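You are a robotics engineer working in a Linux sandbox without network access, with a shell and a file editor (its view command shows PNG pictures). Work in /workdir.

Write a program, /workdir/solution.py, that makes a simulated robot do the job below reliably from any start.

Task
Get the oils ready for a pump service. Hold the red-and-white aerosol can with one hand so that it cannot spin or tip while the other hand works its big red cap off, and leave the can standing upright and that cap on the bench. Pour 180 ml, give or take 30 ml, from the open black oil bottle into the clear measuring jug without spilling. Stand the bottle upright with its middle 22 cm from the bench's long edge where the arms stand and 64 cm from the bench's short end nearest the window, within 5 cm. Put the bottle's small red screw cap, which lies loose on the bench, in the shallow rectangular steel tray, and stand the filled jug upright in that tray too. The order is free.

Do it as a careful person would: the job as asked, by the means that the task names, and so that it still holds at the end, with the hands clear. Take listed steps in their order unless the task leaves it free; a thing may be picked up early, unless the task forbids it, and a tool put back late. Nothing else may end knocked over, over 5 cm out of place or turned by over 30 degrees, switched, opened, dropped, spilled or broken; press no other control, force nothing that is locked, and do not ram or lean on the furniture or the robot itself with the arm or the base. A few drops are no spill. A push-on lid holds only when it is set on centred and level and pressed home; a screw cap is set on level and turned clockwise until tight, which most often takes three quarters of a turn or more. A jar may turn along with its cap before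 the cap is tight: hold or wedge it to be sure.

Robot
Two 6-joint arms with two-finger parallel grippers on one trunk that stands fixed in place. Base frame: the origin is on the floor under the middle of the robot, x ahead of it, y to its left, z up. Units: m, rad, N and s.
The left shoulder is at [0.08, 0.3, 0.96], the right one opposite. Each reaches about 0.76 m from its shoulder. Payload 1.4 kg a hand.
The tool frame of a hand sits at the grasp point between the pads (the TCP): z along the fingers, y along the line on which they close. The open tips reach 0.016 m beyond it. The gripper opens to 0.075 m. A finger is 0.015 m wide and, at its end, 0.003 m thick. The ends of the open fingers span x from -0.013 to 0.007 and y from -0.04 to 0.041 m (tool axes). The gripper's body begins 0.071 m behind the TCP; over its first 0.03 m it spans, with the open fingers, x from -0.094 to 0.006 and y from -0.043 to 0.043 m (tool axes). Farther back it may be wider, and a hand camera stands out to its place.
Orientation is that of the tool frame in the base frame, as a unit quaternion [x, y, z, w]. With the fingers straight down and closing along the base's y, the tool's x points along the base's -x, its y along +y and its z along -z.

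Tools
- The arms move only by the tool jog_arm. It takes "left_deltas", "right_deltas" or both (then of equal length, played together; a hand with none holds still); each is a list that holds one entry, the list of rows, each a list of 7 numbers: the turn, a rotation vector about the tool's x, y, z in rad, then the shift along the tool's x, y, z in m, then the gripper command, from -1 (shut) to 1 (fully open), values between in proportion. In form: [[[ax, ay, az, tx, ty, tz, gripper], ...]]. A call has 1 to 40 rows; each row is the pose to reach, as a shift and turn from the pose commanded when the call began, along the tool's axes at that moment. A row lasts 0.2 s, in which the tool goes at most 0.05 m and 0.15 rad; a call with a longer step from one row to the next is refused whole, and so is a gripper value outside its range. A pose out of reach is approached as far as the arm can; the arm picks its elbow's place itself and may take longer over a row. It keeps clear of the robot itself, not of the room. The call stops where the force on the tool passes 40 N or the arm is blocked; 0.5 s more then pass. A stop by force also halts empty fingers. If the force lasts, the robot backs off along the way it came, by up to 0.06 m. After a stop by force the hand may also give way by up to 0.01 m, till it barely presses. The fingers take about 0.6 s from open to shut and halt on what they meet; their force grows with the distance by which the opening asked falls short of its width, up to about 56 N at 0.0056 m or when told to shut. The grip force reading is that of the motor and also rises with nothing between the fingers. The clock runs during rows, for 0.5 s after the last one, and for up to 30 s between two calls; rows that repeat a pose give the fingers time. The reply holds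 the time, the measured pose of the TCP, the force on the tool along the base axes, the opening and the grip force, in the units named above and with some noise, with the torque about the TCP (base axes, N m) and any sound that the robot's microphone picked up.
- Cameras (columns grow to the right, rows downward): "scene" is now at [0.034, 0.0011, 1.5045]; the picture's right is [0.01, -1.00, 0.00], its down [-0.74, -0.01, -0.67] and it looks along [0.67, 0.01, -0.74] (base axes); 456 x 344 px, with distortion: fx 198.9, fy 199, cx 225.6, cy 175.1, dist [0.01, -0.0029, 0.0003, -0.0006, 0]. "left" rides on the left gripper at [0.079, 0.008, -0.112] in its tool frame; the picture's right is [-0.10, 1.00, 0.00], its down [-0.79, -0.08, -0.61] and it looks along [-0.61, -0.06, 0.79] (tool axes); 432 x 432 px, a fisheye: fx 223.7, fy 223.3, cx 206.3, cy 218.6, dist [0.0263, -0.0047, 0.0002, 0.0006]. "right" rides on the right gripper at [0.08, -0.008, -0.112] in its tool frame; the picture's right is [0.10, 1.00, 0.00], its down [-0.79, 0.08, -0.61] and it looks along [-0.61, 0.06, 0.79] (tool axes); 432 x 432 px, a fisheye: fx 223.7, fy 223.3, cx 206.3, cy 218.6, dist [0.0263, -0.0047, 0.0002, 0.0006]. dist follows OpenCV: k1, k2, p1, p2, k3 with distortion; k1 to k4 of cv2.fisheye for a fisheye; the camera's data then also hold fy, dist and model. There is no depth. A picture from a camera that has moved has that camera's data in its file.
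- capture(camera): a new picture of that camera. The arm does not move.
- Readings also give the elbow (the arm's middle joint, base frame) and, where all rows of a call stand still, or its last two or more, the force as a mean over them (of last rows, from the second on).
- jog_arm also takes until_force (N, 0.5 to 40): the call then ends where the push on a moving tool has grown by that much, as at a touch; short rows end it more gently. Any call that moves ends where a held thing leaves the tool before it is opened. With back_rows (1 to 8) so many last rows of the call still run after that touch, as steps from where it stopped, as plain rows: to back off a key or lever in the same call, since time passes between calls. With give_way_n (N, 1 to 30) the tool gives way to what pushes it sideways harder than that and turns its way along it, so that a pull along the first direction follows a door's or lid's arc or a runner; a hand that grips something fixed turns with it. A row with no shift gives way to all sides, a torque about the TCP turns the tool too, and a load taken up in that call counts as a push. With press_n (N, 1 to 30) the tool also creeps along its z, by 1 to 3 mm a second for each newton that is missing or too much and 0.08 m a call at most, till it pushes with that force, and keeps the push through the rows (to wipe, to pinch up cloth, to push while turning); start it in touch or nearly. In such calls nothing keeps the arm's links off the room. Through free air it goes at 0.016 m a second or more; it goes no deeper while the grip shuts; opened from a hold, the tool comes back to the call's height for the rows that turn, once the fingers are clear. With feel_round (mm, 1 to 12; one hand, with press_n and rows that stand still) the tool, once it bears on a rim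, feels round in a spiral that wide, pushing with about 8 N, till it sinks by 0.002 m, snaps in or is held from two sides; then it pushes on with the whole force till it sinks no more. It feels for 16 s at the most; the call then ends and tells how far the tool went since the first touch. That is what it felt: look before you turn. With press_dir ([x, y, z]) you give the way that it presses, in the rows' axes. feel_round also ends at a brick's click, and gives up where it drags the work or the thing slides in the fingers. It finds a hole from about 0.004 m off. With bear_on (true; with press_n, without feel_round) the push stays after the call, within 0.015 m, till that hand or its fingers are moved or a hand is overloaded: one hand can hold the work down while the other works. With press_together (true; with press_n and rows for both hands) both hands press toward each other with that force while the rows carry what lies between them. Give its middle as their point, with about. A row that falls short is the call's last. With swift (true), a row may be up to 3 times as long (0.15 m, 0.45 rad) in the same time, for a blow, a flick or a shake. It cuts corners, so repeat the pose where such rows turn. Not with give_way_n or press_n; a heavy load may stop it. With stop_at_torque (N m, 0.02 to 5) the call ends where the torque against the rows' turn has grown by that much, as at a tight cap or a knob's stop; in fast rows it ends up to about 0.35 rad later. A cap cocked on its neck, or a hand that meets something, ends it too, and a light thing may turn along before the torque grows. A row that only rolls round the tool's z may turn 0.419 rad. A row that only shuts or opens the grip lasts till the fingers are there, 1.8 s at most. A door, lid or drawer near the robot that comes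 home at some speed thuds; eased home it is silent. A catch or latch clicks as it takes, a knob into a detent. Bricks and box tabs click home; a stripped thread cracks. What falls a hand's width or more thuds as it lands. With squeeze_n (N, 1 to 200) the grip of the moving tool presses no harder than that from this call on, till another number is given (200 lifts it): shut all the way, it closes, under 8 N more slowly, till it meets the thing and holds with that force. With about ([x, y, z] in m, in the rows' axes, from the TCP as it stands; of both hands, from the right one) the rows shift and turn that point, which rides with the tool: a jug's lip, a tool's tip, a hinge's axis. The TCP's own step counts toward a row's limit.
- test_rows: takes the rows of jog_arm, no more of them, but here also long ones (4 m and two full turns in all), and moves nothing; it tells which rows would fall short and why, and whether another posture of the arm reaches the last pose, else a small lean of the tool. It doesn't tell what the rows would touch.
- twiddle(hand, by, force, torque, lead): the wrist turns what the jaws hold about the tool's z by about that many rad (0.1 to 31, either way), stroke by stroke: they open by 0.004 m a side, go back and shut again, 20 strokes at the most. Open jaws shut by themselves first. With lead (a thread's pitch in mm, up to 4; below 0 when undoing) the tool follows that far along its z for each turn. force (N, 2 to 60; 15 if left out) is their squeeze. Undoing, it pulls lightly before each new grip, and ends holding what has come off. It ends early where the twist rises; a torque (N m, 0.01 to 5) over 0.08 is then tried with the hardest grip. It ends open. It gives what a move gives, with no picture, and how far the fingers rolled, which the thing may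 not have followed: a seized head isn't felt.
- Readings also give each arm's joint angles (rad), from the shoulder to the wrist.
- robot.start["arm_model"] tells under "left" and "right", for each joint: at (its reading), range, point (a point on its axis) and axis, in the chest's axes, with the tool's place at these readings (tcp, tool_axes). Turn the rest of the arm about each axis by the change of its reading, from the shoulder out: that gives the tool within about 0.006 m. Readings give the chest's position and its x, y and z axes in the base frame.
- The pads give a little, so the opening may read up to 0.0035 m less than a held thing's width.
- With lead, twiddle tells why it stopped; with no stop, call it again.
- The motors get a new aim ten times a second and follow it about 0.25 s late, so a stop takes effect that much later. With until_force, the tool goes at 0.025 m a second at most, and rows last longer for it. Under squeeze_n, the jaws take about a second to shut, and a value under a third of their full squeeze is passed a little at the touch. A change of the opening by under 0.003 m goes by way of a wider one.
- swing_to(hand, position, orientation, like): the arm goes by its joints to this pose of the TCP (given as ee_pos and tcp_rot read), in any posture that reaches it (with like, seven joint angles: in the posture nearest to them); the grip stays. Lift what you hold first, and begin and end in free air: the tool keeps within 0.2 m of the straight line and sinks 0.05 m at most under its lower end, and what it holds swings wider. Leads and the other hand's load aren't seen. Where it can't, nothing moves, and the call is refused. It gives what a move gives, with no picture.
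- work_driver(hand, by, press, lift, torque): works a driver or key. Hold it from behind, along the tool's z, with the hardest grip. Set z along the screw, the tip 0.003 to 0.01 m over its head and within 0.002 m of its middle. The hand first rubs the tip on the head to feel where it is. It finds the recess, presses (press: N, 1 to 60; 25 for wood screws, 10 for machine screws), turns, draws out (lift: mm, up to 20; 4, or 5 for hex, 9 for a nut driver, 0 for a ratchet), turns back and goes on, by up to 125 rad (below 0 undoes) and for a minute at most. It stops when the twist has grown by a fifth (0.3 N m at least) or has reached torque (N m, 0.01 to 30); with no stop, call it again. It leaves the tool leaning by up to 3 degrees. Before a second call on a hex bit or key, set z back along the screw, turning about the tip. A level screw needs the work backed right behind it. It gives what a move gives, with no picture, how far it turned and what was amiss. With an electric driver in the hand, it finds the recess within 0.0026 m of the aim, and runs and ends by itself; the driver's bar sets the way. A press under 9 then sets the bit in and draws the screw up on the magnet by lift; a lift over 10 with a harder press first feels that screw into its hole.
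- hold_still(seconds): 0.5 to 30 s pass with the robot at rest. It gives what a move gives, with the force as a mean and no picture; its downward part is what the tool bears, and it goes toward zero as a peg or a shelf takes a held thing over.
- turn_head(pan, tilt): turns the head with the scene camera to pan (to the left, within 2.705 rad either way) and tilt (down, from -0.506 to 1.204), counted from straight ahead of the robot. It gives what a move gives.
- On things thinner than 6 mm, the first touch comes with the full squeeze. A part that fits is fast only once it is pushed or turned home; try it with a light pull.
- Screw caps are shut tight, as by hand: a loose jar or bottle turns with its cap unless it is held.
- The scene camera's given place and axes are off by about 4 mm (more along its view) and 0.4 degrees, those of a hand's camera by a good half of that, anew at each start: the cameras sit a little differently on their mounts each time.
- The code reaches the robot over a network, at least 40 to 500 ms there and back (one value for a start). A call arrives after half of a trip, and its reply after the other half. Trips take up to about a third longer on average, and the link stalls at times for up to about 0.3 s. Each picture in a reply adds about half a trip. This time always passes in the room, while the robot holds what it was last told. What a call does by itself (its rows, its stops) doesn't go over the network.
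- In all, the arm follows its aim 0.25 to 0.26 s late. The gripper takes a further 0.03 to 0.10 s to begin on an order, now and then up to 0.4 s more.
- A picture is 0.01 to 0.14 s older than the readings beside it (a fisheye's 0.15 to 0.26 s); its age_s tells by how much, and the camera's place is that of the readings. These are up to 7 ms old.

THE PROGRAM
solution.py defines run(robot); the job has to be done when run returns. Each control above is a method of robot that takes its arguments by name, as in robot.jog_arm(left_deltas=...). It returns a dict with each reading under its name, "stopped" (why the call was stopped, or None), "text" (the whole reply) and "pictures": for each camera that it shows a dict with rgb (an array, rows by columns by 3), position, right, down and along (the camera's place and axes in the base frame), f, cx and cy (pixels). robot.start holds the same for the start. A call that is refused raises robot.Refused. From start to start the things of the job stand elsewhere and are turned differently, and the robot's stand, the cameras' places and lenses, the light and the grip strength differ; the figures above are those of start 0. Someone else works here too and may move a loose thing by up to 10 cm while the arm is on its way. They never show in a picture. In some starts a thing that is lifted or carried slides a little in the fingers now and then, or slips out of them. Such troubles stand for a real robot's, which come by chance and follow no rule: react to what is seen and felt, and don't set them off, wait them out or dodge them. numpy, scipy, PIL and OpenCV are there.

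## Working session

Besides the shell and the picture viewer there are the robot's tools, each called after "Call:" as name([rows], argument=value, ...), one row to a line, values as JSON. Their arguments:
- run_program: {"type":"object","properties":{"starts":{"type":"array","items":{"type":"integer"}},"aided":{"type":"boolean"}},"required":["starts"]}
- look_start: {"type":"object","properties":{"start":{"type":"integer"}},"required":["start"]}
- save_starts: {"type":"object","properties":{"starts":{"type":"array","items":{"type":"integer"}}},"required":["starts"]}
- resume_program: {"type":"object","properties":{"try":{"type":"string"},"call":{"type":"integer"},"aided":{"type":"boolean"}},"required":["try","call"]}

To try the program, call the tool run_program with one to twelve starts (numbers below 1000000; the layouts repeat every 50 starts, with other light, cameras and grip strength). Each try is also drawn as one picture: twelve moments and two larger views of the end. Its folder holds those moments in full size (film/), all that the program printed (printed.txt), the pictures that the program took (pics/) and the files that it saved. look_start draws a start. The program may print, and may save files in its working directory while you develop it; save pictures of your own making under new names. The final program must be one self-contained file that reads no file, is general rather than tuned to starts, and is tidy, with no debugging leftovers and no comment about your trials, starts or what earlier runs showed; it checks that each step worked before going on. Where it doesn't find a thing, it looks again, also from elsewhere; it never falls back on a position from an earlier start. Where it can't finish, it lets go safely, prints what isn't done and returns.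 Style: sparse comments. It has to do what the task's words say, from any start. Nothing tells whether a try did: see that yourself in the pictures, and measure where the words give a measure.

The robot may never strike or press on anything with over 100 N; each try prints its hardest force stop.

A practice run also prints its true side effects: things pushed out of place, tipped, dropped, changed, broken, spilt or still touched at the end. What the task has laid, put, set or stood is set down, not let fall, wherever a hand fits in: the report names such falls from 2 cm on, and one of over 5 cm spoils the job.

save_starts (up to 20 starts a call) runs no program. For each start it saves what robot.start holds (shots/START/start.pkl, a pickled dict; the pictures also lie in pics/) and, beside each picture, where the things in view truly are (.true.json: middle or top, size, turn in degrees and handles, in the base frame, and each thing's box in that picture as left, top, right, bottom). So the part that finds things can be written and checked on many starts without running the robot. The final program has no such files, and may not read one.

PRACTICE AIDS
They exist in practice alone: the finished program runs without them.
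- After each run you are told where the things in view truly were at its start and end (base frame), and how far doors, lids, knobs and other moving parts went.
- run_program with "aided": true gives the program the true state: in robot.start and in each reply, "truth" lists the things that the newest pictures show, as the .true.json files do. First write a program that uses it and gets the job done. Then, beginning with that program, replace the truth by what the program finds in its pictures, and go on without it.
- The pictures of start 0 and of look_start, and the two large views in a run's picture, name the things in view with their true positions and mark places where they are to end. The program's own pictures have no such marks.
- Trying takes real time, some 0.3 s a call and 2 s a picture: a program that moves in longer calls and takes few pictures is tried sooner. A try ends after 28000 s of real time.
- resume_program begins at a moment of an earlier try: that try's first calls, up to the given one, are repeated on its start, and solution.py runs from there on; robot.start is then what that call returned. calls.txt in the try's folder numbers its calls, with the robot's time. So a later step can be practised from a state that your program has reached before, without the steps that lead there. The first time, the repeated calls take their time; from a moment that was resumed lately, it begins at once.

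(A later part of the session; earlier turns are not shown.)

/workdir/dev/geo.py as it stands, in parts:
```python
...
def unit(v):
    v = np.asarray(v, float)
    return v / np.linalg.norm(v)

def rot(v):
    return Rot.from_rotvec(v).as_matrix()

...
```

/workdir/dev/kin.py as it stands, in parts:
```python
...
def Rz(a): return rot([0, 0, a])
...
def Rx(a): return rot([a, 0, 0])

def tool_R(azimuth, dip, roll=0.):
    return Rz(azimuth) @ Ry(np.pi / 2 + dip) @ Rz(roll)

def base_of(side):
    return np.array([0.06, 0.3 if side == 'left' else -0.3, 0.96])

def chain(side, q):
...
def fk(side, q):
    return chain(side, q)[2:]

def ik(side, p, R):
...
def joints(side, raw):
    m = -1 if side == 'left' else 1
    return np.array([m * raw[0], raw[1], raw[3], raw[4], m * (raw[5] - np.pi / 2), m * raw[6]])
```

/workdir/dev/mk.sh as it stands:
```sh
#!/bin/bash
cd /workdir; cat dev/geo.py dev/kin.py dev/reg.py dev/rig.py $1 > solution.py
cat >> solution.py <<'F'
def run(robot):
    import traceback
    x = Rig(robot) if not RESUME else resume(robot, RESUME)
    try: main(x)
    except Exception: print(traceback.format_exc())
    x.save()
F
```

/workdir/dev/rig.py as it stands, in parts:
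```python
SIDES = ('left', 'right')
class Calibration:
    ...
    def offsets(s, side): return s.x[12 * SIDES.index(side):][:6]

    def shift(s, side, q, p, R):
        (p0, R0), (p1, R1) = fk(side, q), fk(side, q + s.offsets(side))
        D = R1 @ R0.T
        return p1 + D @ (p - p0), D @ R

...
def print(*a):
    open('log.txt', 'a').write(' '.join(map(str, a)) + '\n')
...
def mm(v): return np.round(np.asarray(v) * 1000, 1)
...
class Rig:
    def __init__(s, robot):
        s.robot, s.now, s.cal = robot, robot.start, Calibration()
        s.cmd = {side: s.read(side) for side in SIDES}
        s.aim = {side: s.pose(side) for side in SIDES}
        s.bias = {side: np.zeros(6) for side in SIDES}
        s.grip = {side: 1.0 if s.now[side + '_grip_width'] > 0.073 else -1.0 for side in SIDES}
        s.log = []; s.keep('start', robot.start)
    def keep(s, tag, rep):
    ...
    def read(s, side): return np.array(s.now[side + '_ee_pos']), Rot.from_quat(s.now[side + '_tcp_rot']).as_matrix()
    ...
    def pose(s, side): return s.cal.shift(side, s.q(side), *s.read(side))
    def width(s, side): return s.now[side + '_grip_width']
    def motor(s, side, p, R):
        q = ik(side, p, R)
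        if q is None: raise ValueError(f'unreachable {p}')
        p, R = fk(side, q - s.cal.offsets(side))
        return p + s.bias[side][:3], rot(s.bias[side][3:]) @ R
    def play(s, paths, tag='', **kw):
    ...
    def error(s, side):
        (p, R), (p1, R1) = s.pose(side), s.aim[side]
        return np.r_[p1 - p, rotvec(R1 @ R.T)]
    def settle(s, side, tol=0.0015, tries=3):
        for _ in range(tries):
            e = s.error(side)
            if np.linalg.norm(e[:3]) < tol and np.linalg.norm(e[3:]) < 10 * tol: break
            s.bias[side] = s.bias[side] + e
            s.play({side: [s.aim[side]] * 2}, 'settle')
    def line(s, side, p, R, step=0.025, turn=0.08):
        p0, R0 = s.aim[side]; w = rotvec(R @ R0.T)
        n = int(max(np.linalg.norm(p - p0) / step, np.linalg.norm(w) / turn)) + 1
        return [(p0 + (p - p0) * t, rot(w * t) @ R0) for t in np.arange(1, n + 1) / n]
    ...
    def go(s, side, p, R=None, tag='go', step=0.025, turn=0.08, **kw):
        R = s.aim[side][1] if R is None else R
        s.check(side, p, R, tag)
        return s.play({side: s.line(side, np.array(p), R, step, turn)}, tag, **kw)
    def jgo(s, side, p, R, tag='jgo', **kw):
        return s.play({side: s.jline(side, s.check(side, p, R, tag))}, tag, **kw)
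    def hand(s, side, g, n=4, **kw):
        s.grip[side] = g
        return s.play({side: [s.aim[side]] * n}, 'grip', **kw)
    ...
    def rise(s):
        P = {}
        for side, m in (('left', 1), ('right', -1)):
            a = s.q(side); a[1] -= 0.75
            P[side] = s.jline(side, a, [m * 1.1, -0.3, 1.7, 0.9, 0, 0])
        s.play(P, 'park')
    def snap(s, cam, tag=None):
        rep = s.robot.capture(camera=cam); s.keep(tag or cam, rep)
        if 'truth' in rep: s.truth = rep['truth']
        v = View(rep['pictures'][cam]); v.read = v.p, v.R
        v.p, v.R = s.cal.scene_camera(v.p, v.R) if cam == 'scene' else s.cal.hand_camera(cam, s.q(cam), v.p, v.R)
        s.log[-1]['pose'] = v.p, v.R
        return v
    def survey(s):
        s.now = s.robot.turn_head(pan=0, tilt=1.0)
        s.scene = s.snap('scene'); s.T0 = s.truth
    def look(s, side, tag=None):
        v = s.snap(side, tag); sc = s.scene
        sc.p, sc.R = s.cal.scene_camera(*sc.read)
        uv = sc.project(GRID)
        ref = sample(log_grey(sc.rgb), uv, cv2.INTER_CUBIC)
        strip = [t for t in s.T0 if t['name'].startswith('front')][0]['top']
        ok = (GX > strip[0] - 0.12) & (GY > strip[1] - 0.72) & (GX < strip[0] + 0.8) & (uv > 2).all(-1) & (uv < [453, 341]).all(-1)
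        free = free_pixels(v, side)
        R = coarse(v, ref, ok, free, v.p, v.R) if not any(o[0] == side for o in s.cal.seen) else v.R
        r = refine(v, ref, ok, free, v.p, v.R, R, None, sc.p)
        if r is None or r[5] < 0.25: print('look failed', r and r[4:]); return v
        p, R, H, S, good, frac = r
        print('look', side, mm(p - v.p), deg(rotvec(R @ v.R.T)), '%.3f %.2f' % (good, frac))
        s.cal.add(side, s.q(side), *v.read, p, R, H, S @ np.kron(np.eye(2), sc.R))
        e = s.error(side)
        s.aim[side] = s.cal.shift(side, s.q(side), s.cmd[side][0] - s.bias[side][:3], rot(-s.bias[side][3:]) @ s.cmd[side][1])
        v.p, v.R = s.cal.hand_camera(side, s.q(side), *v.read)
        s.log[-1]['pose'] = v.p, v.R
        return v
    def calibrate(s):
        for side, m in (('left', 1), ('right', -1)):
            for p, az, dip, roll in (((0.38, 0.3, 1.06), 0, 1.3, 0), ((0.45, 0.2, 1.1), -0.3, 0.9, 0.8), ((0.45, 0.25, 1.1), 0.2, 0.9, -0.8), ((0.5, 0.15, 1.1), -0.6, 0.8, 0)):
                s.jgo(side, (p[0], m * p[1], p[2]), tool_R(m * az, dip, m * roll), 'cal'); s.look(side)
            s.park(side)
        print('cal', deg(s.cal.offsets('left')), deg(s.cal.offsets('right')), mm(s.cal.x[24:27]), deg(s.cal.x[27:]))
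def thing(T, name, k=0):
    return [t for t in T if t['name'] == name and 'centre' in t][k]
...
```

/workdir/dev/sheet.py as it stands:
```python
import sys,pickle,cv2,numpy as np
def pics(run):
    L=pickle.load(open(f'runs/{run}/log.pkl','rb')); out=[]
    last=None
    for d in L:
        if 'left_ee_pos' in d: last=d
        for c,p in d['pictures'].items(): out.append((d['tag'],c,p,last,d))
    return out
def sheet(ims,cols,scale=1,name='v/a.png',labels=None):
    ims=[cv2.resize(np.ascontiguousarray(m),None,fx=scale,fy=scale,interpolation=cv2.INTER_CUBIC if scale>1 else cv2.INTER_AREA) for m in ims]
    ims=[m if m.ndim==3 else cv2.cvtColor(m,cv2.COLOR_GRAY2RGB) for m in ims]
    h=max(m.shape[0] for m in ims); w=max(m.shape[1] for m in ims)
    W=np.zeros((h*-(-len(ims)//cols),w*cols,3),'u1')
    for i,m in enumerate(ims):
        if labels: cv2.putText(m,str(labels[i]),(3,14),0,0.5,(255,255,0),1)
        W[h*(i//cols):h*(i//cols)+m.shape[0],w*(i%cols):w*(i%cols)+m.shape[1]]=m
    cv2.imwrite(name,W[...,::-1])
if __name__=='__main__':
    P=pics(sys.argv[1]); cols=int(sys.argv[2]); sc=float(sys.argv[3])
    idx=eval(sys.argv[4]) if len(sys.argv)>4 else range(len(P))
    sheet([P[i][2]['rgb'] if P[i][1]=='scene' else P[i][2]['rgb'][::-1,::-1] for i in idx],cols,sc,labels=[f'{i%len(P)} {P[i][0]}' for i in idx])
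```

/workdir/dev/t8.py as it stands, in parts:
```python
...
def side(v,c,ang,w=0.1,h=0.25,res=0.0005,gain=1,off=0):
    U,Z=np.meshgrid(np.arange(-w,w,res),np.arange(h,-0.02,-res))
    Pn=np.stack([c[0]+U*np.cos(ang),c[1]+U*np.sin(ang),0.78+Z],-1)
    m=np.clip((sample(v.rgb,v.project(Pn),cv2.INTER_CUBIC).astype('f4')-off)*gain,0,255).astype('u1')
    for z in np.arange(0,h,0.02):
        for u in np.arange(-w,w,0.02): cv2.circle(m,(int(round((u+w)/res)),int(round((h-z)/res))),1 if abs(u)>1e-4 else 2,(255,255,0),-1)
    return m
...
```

```bash
cd /workdir; R=$(ls -t runs | head -1); echo $R; tail -n +21 runs/$R/log.txt | cut -c1-200; python3 dev/sheet.py $R 6 0.75 "range(-17,0)"
```

```text
007_start0
cal [ 1.2  1.4  0.1  1.9  1.  -1.2] [ 0.1 -0.3  0.7 -0.7 -0.7  0.8] [0.2 0.4 0.3] [-0.2  0.  -0.4]
jgo r t 72.5 p [ 450.3 -358.9 1018. ] err [-0.4  1.  -3. ] [-0.2  0.2  0.2] F [-0.3, -0.7, 1.4] T [0.0, 0.09, 0.08] w 0.075 0.0  
look right [ 0.1 -3.3  2.9] [ 0.3 -0.1  0.1] 0.220 0.32
go r t 75.4 p [ 461.8 -360.5  868.4] err [-2.   1.1 -3.4] [0.2 0.3 0.3] F [0.2, 0.9, 4.4] T [0.0, 0.12, -0.07] w 0.075 0.0  
settle r t 76.3 p [ 459.2 -358.7  863.9] err [ 0.6 -0.7  1.1] [-0.1 -0.2 -0.1] F [-0.2, 0.1, 2.1] T [-0.03, 0.04, -0.03] w 0.075 0.1  
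look right [ 0.8 -0.4  2.1] [ 0.2 -0.3 -0.2] 0.020 0.66
go r t 77.5 p [ 495.5 -364.5  865.8] err [ 3.8 -0.8 -0.8] [ 0.1  0.5 -0.1] F [-3.3, 0.9, 1.2] T [-0.05, -0.08, 0.0] w 0.075 0.1  
settle r t 78.5 p [ 499.4 -364.7  863.7] err [-0.1 -0.6  1.3] [-0.  -0.4 -0.1] F [-2.8, 0.0, 1.3] T [0.02, -0.06, 0.03] w 0.075 0.1  
go r t 80.1 p [ 540.4 -371.2  865.1] err [-1.5  0.  -0.1] [ 0.1 -0.3 -0.1] F [-3.3, -1.0, 2.1] T [-0.02, -0.11, 0.06] w 0.075 0.1  
grip r t 81.8 p [ 540.6 -370.7  865.1] err [-1.6 -0.5 -0.1] [-0.  -0.2 -0.3] F [-2.6, 1.0, 3.3] T [0.08, 0.16, 0.02] w 0.0644 56.0  
go r t 84.4 p [ 534.3 -370.4 1065.4] err [ 4.7 -0.8 39.6] [-1.  -6.5 -0.1] F [-3.5, 1.3, -6.9] T [-0.01, -0.16, -0.05] w 0.0644 56.2  
jgo r t 89.0 p [ 421.9    3.1 1074.5] err [ 0.2  4.6 25.5] [ 2.1 -4.5  1.4] F [-6.9, -3.3, -5.8] T [0.03, -0.09, -0.1] w 0.0644 55.6  
settle r t 90.0 p [ 423.8    8.1 1089.4] err [-1.7 -0.4 10.6] [ 0.9 -1.5 -0.1] F [-0.1, -0.5, -4.9] T [0.04, 0.01, -0.05] w 0.0644 55.7  
settle r t 91.0 p [ 422.8    8.5 1098.3] err [-0.7 -0.8  1.7] [ 0.1 -0.3 -0.3] F [0.8, 1.0, -4.1] T [-0.03, 0.04, -0.03] w 0.0644 56.2  
settle r t 91.9 p [ 421.8    7.9 1103.2] err [ 0.3 -0.2 -3.2] [-0.3  0.3 -0.3] F [2.2, 1.6, -3.1] T [-0.01, -0.01, -0.02] w 0.0644 55.5  
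jgo l t 99.1 p [ 397.3   84.1 1167.3] err [-0.  -2.1  0.7] [-0.3 -0.2 -0.5] F [-5.0, 1.2, -4.9] T [-0.01, 0.07, 0.07] w 0.0748 0.1  
settle l t 100.0 p [ 397.4   82.  1169.7] err [-0.2 -0.1 -1.7] [ 0.1  0.5 -0.1] F [-0.4, 1.4, -0.3] T [0.0, 0.04, 0.08] w 0.0748 0.1  
settle l t 101.0 p [ 397.8   82.1 1168.1] err [-0.5 -0.2 -0.1] [-0.   0.2 -0.1] F [-1.4, 1.1, -0.5] T [0.01, 0.0, 0.03] w 0.0748 0.1  
go l t 102.1 p [ 407.2   33.2 1164.6] err [3.5 0.6 3.4] [-0.1 -0.8  0.8] F [-2.6, 1.3, -2.8] T [0.06, 0.06, -0.05] w 0.0748 0.1  
settle l t 103.1 p [ 411.3   33.  1167.1] err [-0.7  0.8  0.9] [ 0.2 -0.  -0.1] F [-2.6, 1.1, -2.2] T [0.05, 0.03, -0.05] w 0.0748 0.0  
go l t 104.7 p [ 427.1    1.2 1170.2] err [-5.8 -6.1 -2.2] [-0.3  0.7 -1.1] F [-2.5, 3.5, -2.4] T [0.07, 0.05, -0.05] w 0.0748 0.1  
grip l t 106.4 p [ 424.1   -1.5 1170.3] err [-2.7 -3.3 -2.3] [ 0.1  0.2 -0.6] F [-2.5, 4.2, 0.1] T [-0.01, -0.01, -0.13] w 0.0642 56.2  
pull l t 107.9 p [ 423.2   -1.7 1174.6] err [-1.9 -3.1  8.4] [-1.  -0.8 -0.5] F [-3.7, 4.7, -5.9] T [-0.14, -0.29, -0.14] w 0.0642 55.3  
[2.6, -2.5, -2.3] [-2.6  4.  -7.1] t_joint angles: [0.464, 0.091, 0.0, 1.716, 0.183, 0.803, -0.298]
right_elbow: [0.0986, -0.2818, 1.224]
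left joints allow a turn about the tool's z of: [1.745, -2.269]
chest position: [-0.0001, -0.0, 0.9601]
chest axes: [[1.0, 0.0, 0.0], [0.0, 1.0, 0.0], [0.0, 0.0, 1.0]]
head pan, tilt: [-0.002, 1.0]
pull l t 109.3 p [ 423.9   -1.9 1180.6] err [-2.6 -2.9 17.4] [-2.  -1.1 -0.1] F [-6.2, 5.3, -7.5] T [-0.11, -0.45, -0.08] w 0.0642 55.7  
[1.7, -0.7, -2.9] [ -2.2   2.6 -12.9] 
pull l t 110.7 p [ 424.7   -2.2 1188.1] err [-3.3 -2.6 24.9] [-3.1 -1.3  0.3] F [-6.3, 4.4, -10.5] T [-0.08, -0.77, -0.03] w 0.0642 55.8  
[2.8, -0.3, -0.7] [ -2.3   1.8 -19.7] 
pull l t 112.1 p [ 425.4   -2.8 1195.5] err [-4.1 -2.1 32.5] [-4.2 -1.8  0.4] F [-7.7, 4.4, -12.7] T [-0.07, -1.02, -0.06] w 0.0642 55.9  
[3.3, -0.9, 0.6] [ -2.3   1.3 -26.9] 
pull l t 113.5 p [ 426.8   -2.8 1204.9] err [-5.5 -2.  38.1] [-5.1 -2.   0.4] F [-6.5, 3.6, -13.4] T [-0.06, -1.17, -0.1] w 0.0642 55.6  
[3.6, -1.8, 3.3] [ -2.6   1.6 -35.5] 
pull l t 114.9 p [ 427.4   -2.7 1213.1] err [-6.  -2.1 44.9] [-6.3 -2.5  0.4] F [-8.5, 4.9, -16.0] T [-0.01, -1.28, -0.2] w 0.0641 55.5  
[3.4, -1.5, 5.2] [ -3.1   1.9 -43.5] 
```

View /workdir/v/a.png

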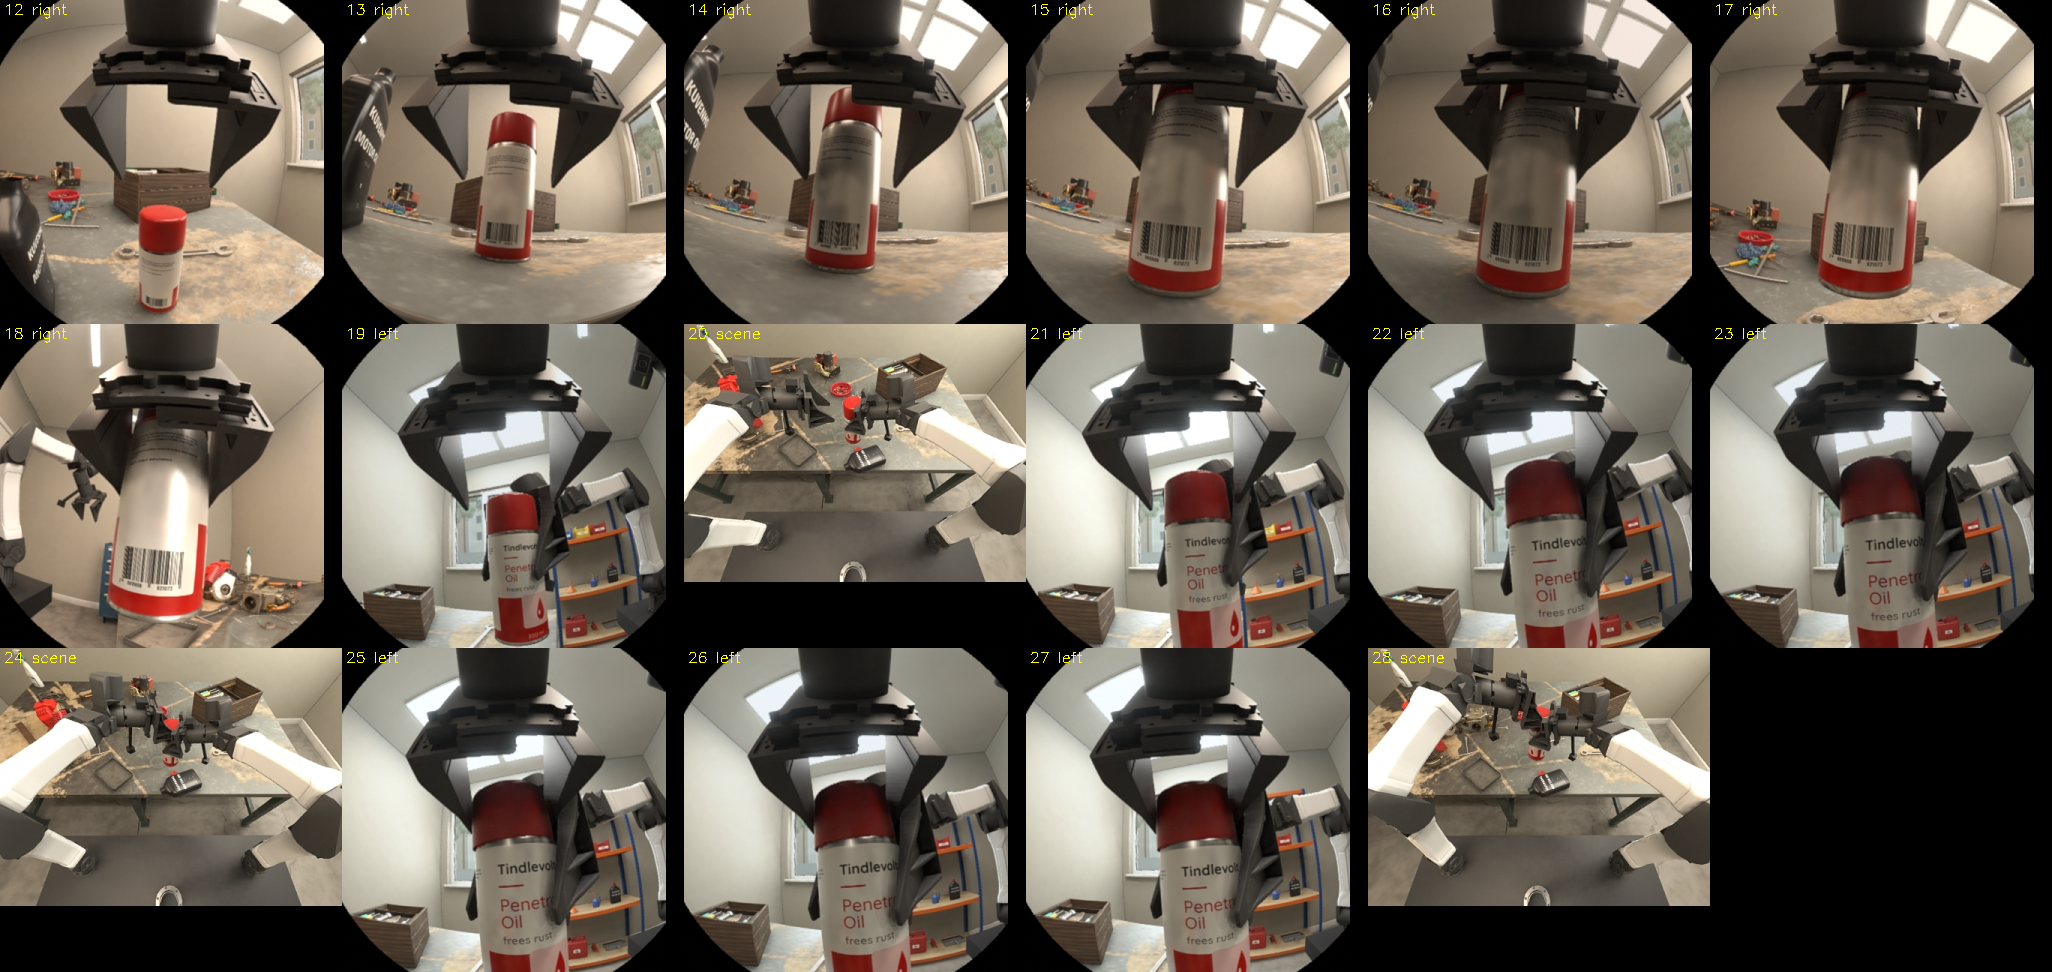

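```bash
cd /workdir; cat > dev/t10.py <<'E'
for f in ('geo','kin','reg'): exec(open(f'dev/{f}.py').read())
import pickle
np.set_printoptions(precision=3,suppress=True,linewidth=200)
L=pickle.load(open('runs/007_start0/log.pkl','rb'))
lines=[l for l in open('runs/007_start0/log.txt') if ' err ' in l]
import re
byt={(l.split()[1],float(l.split()[3])):l for l in lines}
for d in L:
    if 'clock' not in d or d['clock']<80: continue
    for side in('left','right'):
        l=byt.get((side[0],d['clock']))
        if not l: continue
        v=re.findall(r'\[([^\]]*)\]',l); e=np.r_[np.array(v[1].split(),float)/1000,np.radians(np.array(v[2].split(),float))]
        q=joints(side,d[side+'_joint angles']); o,ax,p,R=chain(side,q); J=np.vstack([np.cross(ax,p-o).T,ax.T])
        tau=J.T@np.r_[d[side+'_force'],d[side+'_wrist_torque']]
        print(d['tag'],side,'dq',np.linalg.solve(J,e),'tau',tau,'tau/N',J[2])
print([k for k in L[-2].keys()]); print([(t['name'],t['centre'],t['yaw'],t['tilt']) for d in L[-22:] for t in d.get('truth',[]) if d['pictures'] and t.get('size',[0])[0]==0.066][-12:])
E
python3 dev/t10.py
```

```text
go right dq [-0.001 -0.     0.009 -0.014  0.     0.003] tau [-0.664 -0.784  0.201 -0.202  0.199 -0.088] tau/N [-0.    -0.465 -0.344 -0.215  0.001 -0.001]
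grip right dq [-0.    -0.001  0.009 -0.011  0.005  0.002] tau [ 0.308 -1.102 -0.064 -0.227 -0.129  0.069] tau/N [-0.    -0.466 -0.345 -0.216  0.001 -0.001]
go right dq [ 0.001 -0.048 -0.016 -0.05   0.002  0.001] tau [ 0.308  2.643  3.552  1.736 -0.087  0.073] tau/N [-0.    -0.46  -0.452 -0.201  0.001 -0.001]
jgo right dq [ 0.005 -0.028 -0.019 -0.028 -0.015 -0.016] tau [ 0.783  1.617  3.438  1.869 -0.331  0.195] tau/N [ 0.    -0.442 -0.41  -0.158 -0.051  0.002]
settle right dq [ 0.001 -0.023  0.005 -0.016  0.002  0.004] tau [-0.203  2.139  2.068  0.83   0.282  0.031] tau/N [ 0.    -0.447 -0.415 -0.163 -0.048  0.001]
settle right dq [ 0.001 -0.009  0.007 -0.005  0.006  0.002] tau [0.09  2.034 1.612 0.582 0.262 0.017] tau/N [ 0.    -0.446 -0.418 -0.166 -0.046 -0.   ]
settle right dq [ 0.001  0.002  0.005 -0.001  0.007  0.001] tau [-0.113  1.751  0.966  0.185  0.367 -0.078] tau/N [ 0.    -0.445 -0.419 -0.167 -0.044 -0.001]
jgo left dq [-0.003  0.004  0.    -0.012  0.006 -0.004] tau [-0.643  0.692  2.225  1.316  0.369 -0.294] tau/N [-0.    -0.358 -0.397 -0.151  0.046  0.003]
settle left dq [ 0.     0.003 -0.001  0.007  0.002  0.   ] tau [ 0.456 -0.018  0.187  0.156 -0.119 -0.054] tau/N [-0.    -0.358 -0.397 -0.152  0.044  0.003]
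settle left dq [-0.     0.001 -0.002  0.004  0.002 -0.001] tau [ 0.082 -0.178  0.267  0.237  0.08  -0.051] tau/N [-0.    -0.359 -0.397 -0.151  0.045  0.003]
go left dq [ 0.001  0.001 -0.007 -0.008 -0.014 -0.   ] tau [-0.315  0.563  1.369  0.816  0.259 -0.137] tau/N [-0.    -0.399 -0.414 -0.167  0.035  0.002]
settle left dq [ 0.001 -0.001 -0.007  0.014  0.002  0.006] tau [-0.38   0.307  1.083  0.676  0.296 -0.111] tau/N [-0.    -0.403 -0.417 -0.17   0.032  0.003]
go left dq [-0.015 -0.001  0.011 -0.01   0.007 -0.013] tau [ 0.446  0.269  1.248  0.849  0.14  -0.09 ] tau/N [-0.    -0.439 -0.429 -0.182  0.027  0.003]
grip left dq [-0.009  0.001  0.005 -0.002  0.002  0.001] tau [ 0.6   -0.991  0.099  0.331  0.263 -0.028] tau/N [-0.    -0.438 -0.428 -0.181  0.027  0.003]
pull left dq [-0.006 -0.002 -0.01  -0.016  0.005 -0.012] tau [0.392 1.009 2.361 1.242 0.237 0.146] tau/N [-0.    -0.438 -0.424 -0.179  0.03   0.002]
pull left dq [-0.005 -0.009 -0.021 -0.026  0.003 -0.032] tau [-0.099  0.963  2.903  1.66   0.411  0.19 ] tau/N [-0.    -0.439 -0.419 -0.177  0.033  0.002]
pull left dq [-0.004 -0.017 -0.023 -0.044  0.004 -0.056] tau [-0.401  2.037  3.757  1.906  0.236  0.465] tau/N [-0.    -0.439 -0.413 -0.175  0.036  0.002]
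pull left dq [-0.001 -0.024 -0.027 -0.062  0.01  -0.072] tau [-0.863  2.434  4.308  2.227  0.299  0.642] tau/N [-0.    -0.441 -0.406 -0.173  0.038  0.002]
pull left dq [ 0.001 -0.03  -0.03  -0.073  0.017 -0.086] tau [-0.815  2.92   4.258  2.08   0.104  0.831] tau/N [-0.    -0.442 -0.398 -0.172  0.04   0.002]
pull left dq [ 0.004 -0.035 -0.032 -0.094  0.028 -0.101] tau [-1.062  3.322  4.959  2.738  0.19   0.896] tau/N [-0.    -0.443 -0.387 -0.17   0.042  0.002]
['stopped', 'text', 'taken', 'truth', 'pictures', 'tag', 'cal', 'pose']
[('penetrating oil can', [0.424, -0.008, 1.096], -140.0, 1), ('lid', [0.425, -0.008, 1.169], -128.0, 1), ('penetrating oil can', [0.424, -0.008, 1.096], -140.0, 1), ('lid', [0.425, -0.008, 1.169], -128.0, 1), ('penetrating oil can', [0.421, -0.005, 1.106], -140.0, 2), ('lid', [0.424, -0.008, 1.178], -129.0, 3), ('penetrating oil can', [0.421, -0.004, 1.121], -141.0, 4), ('lid', [0.425, -0.009, 1.193], -129.0, 5), ('penetrating oil can', [0.422, -0.005, 1.138], -141.0, 4), ('lid', [0.426, -0.01, 1.21], -130.0, 5), ('penetrating oil can', [0.422, -0.005, 1.138], -141.0, 4), ('lid', [0.426, -0.01, 1.21], -130.0, 5)]
```

```bash
cd /workdir; cat > dev/tr.py <<'E'
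import pickle,sys
L=pickle.load(open(f'runs/{sys.argv[1]}/log.pkl','rb')); names=sys.argv[2].split(','); last=None; t=0
for d in L:
    t=d.get('clock',t)
    o=[f"{x['name'][:3]} {x['centre']} y{x['yaw']:.0f} t{x['tilt']}"+''.join(f' {k}={v}' for k,v in x.items() if k not in('name','centre','yaw','tilt','size','box','foot_top_z','handles')) for x in d.get('truth',[]) if 'centre' in x and 'size' in x and (x['name'][:3] if x['name']!='lid' else 'big' if x['size'][0]>.05 else 'sma') in names]
    if o!=last and o: print(t,d['tag'],' | '.join(o)); last=o
E
python3 dev/tr.py 007_start0 pen,big,mot
```

```text
0.0 start pen [0.531, -0.37, 0.861] y138 t0 | mot [0.481, -0.17, 0.891] y24 t0 | lid [0.531, -0.37, 0.933] y138 t0
81.8 grip pen [0.531, -0.373, 0.861] y139 t0 | mot [0.481, -0.17, 0.891] y24 t0 | lid [0.531, -0.373, 0.933] y139 t0
84.4 go pen [0.524, -0.372, 1.06] y139 t7 | mot [0.481, -0.17, 0.891] y24 t0 | lid [0.532, -0.373, 1.132] y139 t7
89.0 jgo pen [0.418, -0.007, 1.068] y-140 t5 | mot [0.43, -0.051, 0.809] y23 t90 | lid [0.423, -0.004, 1.14] y-140 t5
90.0 settle pen [0.421, -0.002, 1.082] y-139 t2 | mot [0.431, -0.051, 0.809] y23 t90 | lid [0.423, -0.001, 1.154] y-139 t2
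91.0 settle pen [0.42, -0.002, 1.091] y-138 t1 | mot [0.431, -0.051, 0.809] y23 t90 | lid [0.42, -0.001, 1.163] y-138 t1
91.9 settle pen [0.418, -0.002, 1.096] y-138 t0 | mot [0.431, -0.051, 0.809] y23 t90 | lid [0.418, -0.002, 1.168] y-138 t0
99.1 jgo pen [0.418, -0.002, 1.097] y-138 t0 | mot [0.431, -0.051, 0.809] y23 t90 | lid [0.418, -0.002, 1.169] y-138 t0
102.1 go pen [0.418, -0.002, 1.097] y-138 t1 | mot [0.431, -0.051, 0.809] y23 t90 | lid [0.418, -0.002, 1.169] y-138 t1
104.7 go pen [0.422, -0.007, 1.096] y-139 t1 | mot [0.431, -0.051, 0.809] y23 t90 | lid [0.424, -0.007, 1.168] y-128 t1
106.4 grip pen [0.424, -0.008, 1.096] y-140 t1 | mot [0.431, -0.051, 0.809] y23 t90 | lid [0.425, -0.008, 1.169] y-128 t1
107.9 pull pen [0.422, -0.007, 1.1] y-140 t1 | mot [0.431, -0.051, 0.809] y23 t90 | lid [0.424, -0.008, 1.172] y-128 t2
109.3 pull pen [0.421, -0.005, 1.106] y-140 t2 | mot [0.431, -0.051, 0.809] y23 t90 | lid [0.424, -0.008, 1.178] y-129 t3
110.7 pull pen [0.421, -0.004, 1.113] y-141 t3 | mot [0.431, -0.051, 0.809] y23 t90 | lid [0.425, -0.008, 1.185] y-129 t4
112.1 pull pen [0.421, -0.004, 1.121] y-141 t4 | mot [0.431, -0.051, 0.809] y23 t90 | lid [0.425, -0.009, 1.193] y-129 t5
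113.5 pull pen [0.421, -0.004, 1.13] y-141 t5 | mot [0.431, -0.051, 0.809] y23 t90 | lid [0.425, -0.01, 1.202] y-129 t5
114.9 pull pen [0.422, -0.005, 1.138] y-141 t4 | mot [0.431, -0.051, 0.809] y23 t90 | lid [0.426, -0.01, 1.21] y-130 t5
```

```bash
cd /workdir; cat > dev/e5.py <<'E'
RESUME = '007_start0'
def main(x):
    pl, Rl = x.aim['left']; pr, Rr = x.aim['right']
    for k in range(1, 12):
        dl = np.array([0, 0, 0.004 * k]); dr = np.array([0, 0, -0.015 * k])
        for side in SIDES:
            e = x.error(side); 
        x.play({'left': x.line('left', pl + dl, rot(-0.012 * k * Rl[:, 1]) @ Rl, 0.002), 'right': x.line('right', pr + dr, rot(0.035 * k * Rr[:, 1]) @ Rr, 0.004)}, 'pull')
        print(x.now['text'][-200:] if 'sound' in x.now['text'] or 'hear' in x.now['text'] else '')
        if k % 3 == 0: x.snap('left')
        if x.pose('left')[0][2] - x.pose('right')[0][2] > 0.1: break
    x.snap('left'); x.snap('scene')
E
dev/mk.sh dev/e5.py
```

```text
(no output)
```

Call:
resume_program(try="007_start0", call=63, aided=true)

```text
start 0: the program ran to its end; ended at 117 s after 3 calls; force stops 0; side effects: oil bottle tipped; spilled 45 ml or g; lubricant was pushed out of place; lubricant is still touched; lubricant/cap is still touched; something was spilt; picture: runs/008_start0/film.png
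truly, at the start (base frame, m): penetrating oil can middle [0.531, -0.37, 0.861], turned 138.0 degrees; motor oil bottle middle [0.481, -0.17, 0.891], turned 24.0 degrees; measuring jug middle [0.608, 0.08, 0.852], turned 90.0 degrees; front strip of the bench top [0.515, -0.09, 0.78], turned -90.0 degrees; lid middle [0.5, -0.03, 0.791], turned -90.0 degrees; steel parts tray middle [0.517, 0.316, 0.791], turned -131.0 degrees; steel parts tray top [0.517, 0.316, 0.782], turned -131.0 degrees; lid middle [0.531, -0.37, 0.933], turned 138.0 degrees; short T-spanner middle [0.744, 0.46, 0.786], turned 18.0 degrees; clutch rotor middle [0.625, 0.625, 0.84], turned to -0.0 degrees (shut 0.0, open 360.0); 24 mm spanner middle [0.68, -0.422, 0.787], turned -88.0 degrees; stripped engine middle [0.651, 0.647, 0.844], turned -90.0 degrees; primer bulb middle [0.595, 0.688, 0.873], slid to -0.0 (shut 0.0, open 0.006)
truly, at the end (base frame, m): penetrating oil can middle [0.424, -0.009, 1.111], turned -140.0 degrees; motor oil bottle middle [0.431, -0.051, 0.809], turned 23.0 degrees; measuring jug middle [0.608, 0.08, 0.852], turned 90.0 degrees; lid middle [0.508, -0.029, 0.791], turned -83.0 degrees; steel parts tray middle [0.517, 0.316, 0.791], turned -131.0 degrees; steel parts tray top [0.517, 0.316, 0.782], turned -131.0 degrees; lid middle [0.43, -0.009, 1.234], turned -127.0 degrees
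truly, parts that move: clutch rotor turns from 0 (shut) to 360 (open) degrees: -0 at the start, -0 to -0 on the way, -0 at the end; primer bulb slides from 0 (shut) to 6 (open) mm: -0 at the start, -0 to -0 on the way, -0 at the end
```

```bash
cd /workdir; R=$(ls -t runs | head -1); echo $R; cat runs/$R/log.txt | cut -c1-200; python3 dev/tr.py $R pen,big
```

```text
008_start0
pull l t 116.4 p [ 430.3   -2.5 1237. ] err [-9.  -2.3 25. ] [-3.1 -3.8 -1.7] F [6.4, -0.1, 3.7] T [0.21, 0.01, 0.01] w 0.0641 55.6  [('heard', 'pop')]
pull r t 116.4 p [ 426.5    2.4 1116.5] err [ -4.4   5.4 -31.5] [-2.9  4.3  0.8] F [-1.3, -3.4, -0.6] T [0.3, 0.06, 0.01] w 0.0641 55.4  [('heard', 'pop')]
nts allow a turn about the tool's z of: [2.443, -1.571]
chest position: [-0.0001, -0.0, 0.9601]
chest axes: [[1.0, 0.0, 0.0], [0.0, 1.0, 0.0], [0.0, 0.0, 1.0]]
head pan, tilt: [-0.002, 1.0]
heard: pop
115.0 start pen [0.422, -0.005, 1.138] y-141 t4 | lid [0.426, -0.01, 1.21] y-130 t5
116.4 pull pen [0.423, -0.009, 1.111] y-140 t2 | lid [0.43, -0.009, 1.234] y-127 t4
116.4 left pen [0.424, -0.009, 1.111] y-140 t2 | lid [0.43, -0.009, 1.234] y-127 t4
```

```bash
cd /workdir
python3 - <<'E'
s=open('dev/rig.py').read()
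s=s.replace("        p, R = fk(side, q - s.cal.offsets(side))\n","        p, R = fk(side, q - s.cal.offsets(side) + s.load[side] * s.sag(side, q))\n")
s=s.replace("    def motor(s,","""    def sag(s, side, q):
        o, axes, p, _ = chain(side, q)
        return np.cross(axes, p - o)[:, 2] / [80, 80, 80, 20, 10, 10]
    def weigh(s, side):
        q = ik(side, *s.pose(side)); d = s.sag(side, q)
        v = fk(side, q + d)[0][2] - fk(side, q)[0][2]
        s.load[side] += (s.error(side)[2] + s.bias[side][2]) / v; s.bias[side] = np.zeros(6)
        print('load', s.load[side], 'mm/N', mm(v))
        s.play({side: [s.aim[side]] * 3}, 'weigh')
    def motor(s,""")
s=s.replace("        s.log = []; s.keep","        s.load = {side: 0. for side in SIDES}\n        s.log = []; s.keep")
s=s.replace("        s.aim[side] = s.cal.shift(side, s.q(side), s.cmd","        if not s.load[side]: s.aim[side] = s.cal.shift(side, s.q(side), s.cmd")
open('dev/rig.py','w').write(s)
E
cat > dev/e6.py <<'E'
RESUME = None
def main(x):
    x.rise(); x.survey(); x.calibrate()
    b = thing(x.T0, 'motor oil bottle'); B = np.array(b['centre']); az = np.radians(b['yaw'])
    j = thing(x.T0, 'measuring jug'); J = np.array(j['centre']) - 0.014 * Rz(np.radians(j['yaw']))[:, 0]
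    ul = unit((J - base_of('left')) * [1, 1, 0]); p = J - 0.15 * ul; p[2] = 0.89
    x.jgo('left', p + [0, 0, 0.1], tool_R(np.arctan2(ul[1], ul[0]), 0.8)); x.look('left')
    x.go('left', p, tool_R(np.arctan2(ul[1], ul[0]), 0.7)); x.look('left')
    u = Rz(az)[:, 0]
    R = tool_R(az, 0.25); g = B - 0.01 * u; g[2] = 0.87
    x.jgo('right', g - 0.12 * u + [0, 0, 0.2], tool_R(az, 0.7)); x.look('right')
    x.go('right', g - 0.10 * u + [0, 0, 0.02], tool_R(az, 0.6)); x.settle('right'); x.snap('right')
    x.go('right', g - 0.05 * u, tool_R(az, 0.42)); x.settle('right'); x.snap('right')
    x.go('right', g, R, step=0.01); x.snap('right')
    x.hand('right', -1); x.snap('right')
    lip = R.T @ (np.r_[B[:2], 0.995] - g)
    x.go('right', g + [0, 0, 0.12], R, step=0.01); x.weigh('right'); x.snap('right')
    az2 = 0.6; n = Rz(az2)[:, 1]
    def at(t):
        Rt = Rz(az2) @ Rx(-t) @ Rz(-az) @ R
        mouth = J - 0.02 * n; mouth[2] = 0.925 + 0.075 + 0.1 * max(0, np.cos(t)) ** 2
        mouth -= n * 0.1 * max(0, 1 - t / 0.7)
        return mouth - Rt @ lip, Rt
    x.go('right', *at(0)); x.settle('right'); x.snap('left')
    x.play({'right': [at(t) for t in np.radians(np.arange(2, 51, 3))]}); x.settle('right')
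    for t in list(range(55, 80, 5)) + list(range(80, 101, 2)):
        x.play({'right': x.line('right', *at(np.radians(t)), turn=0.03) + [at(np.radians(t))] * 10}, f'tilt{t}')
        x.snap('left', f't{t}')
    x.snap('scene'); x.snap('right')
    x.play({'right': [at(t) for t in np.radians(np.arange(100, -1, -4))]}); x.snap('left'); x.snap('scene')
E
dev/mk.sh dev/e6.py
```

```text
(no output)
```

Call:
run_program(starts=[0], aided=true)

```text
start 0: the program ran to its end; ended at 166 s after 88 calls; force stops 0; side effects: oil bottle is still touched; picture: runs/009_start0/film.png
truly, at the start (base frame, m): penetrating oil can middle [0.531, -0.37, 0.861], turned 138.0 degrees; motor oil bottle middle [0.481, -0.17, 0.891], turned 24.0 degrees; measuring jug middle [0.608, 0.08, 0.852], turned 90.0 degrees; front strip of the bench top [0.515, -0.09, 0.78], turned -90.0 degrees; lid middle [0.5, -0.03, 0.791], turned -90.0 degrees; steel parts tray middle [0.517, 0.316, 0.791], turned -131.0 degrees; steel parts tray top [0.517, 0.316, 0.782], turned -131.0 degrees; lid middle [0.531, -0.37, 0.933], turned 138.0 degrees; short T-spanner middle [0.744, 0.46, 0.786], turned 18.0 degrees; clutch rotor middle [0.625, 0.625, 0.84], turned to -0.0 degrees (shut 0.0, open 360.0); 24 mm spanner middle [0.68, -0.422, 0.787], turned -88.0 degrees; stripped engine middle [0.651, 0.647, 0.844], turned -90.0 degrees; primer bulb middle [0.595, 0.688, 0.873], slid to -0.0 (shut 0.0, open 0.006)
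truly, at the end (base frame, m): penetrating oil can middle [0.531, -0.37, 0.861], turned 138.0 degrees; motor oil bottle middle [0.682, -0.031, 1.015], turned 34.0 degrees; measuring jug middle [0.608, 0.08, 0.852], turned 90.0 degrees; front strip of the bench top [0.515, -0.09, 0.78], turned -90.0 degrees; lid middle [0.5, -0.03, 0.791], turned -90.0 degrees; steel parts tray middle [0.517, 0.316, 0.791], turned -131.0 degrees; steel parts tray top [0.517, 0.316, 0.782], turned -131.0 degrees; small screwdriver middle [0.795, -0.001, 0.786], turned 162.0 degrees; 4.5 mm T-handle hex key middle [0.866, -0.082, 0.785], turned -80.0 degrees; long T-spanner middle [0.902, -0.064, 0.796], turned 16.0 degrees; blue rag middle [0.92, 0.017, 0.793]; 3 mm T-handle hex key middle [0.914, -0.098, 0.787], turned -117.0 degrees; lid middle [0.531, -0.37, 0.933], turned 138.0 degrees; 4 mm T-handle hex key middle [0.994, -0.059, 0.785], turned -86.0 degrees; green screwdriver middle [0.955, -0.364, 0.941], turned -58.0 degrees; loose clutch middle [0.846, 0.271, 0.785], turned -90.0 degrees
truly, parts that move: clutch rotor turns from 0 (shut) to 360 (open) degrees: -0 at the start, -0 to -0 on the way, -0 at the end; primer bulb slides from 0 (shut) to 6 (open) mm: -0 at the start, -0 to -0 on the way, -0 at the end
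```

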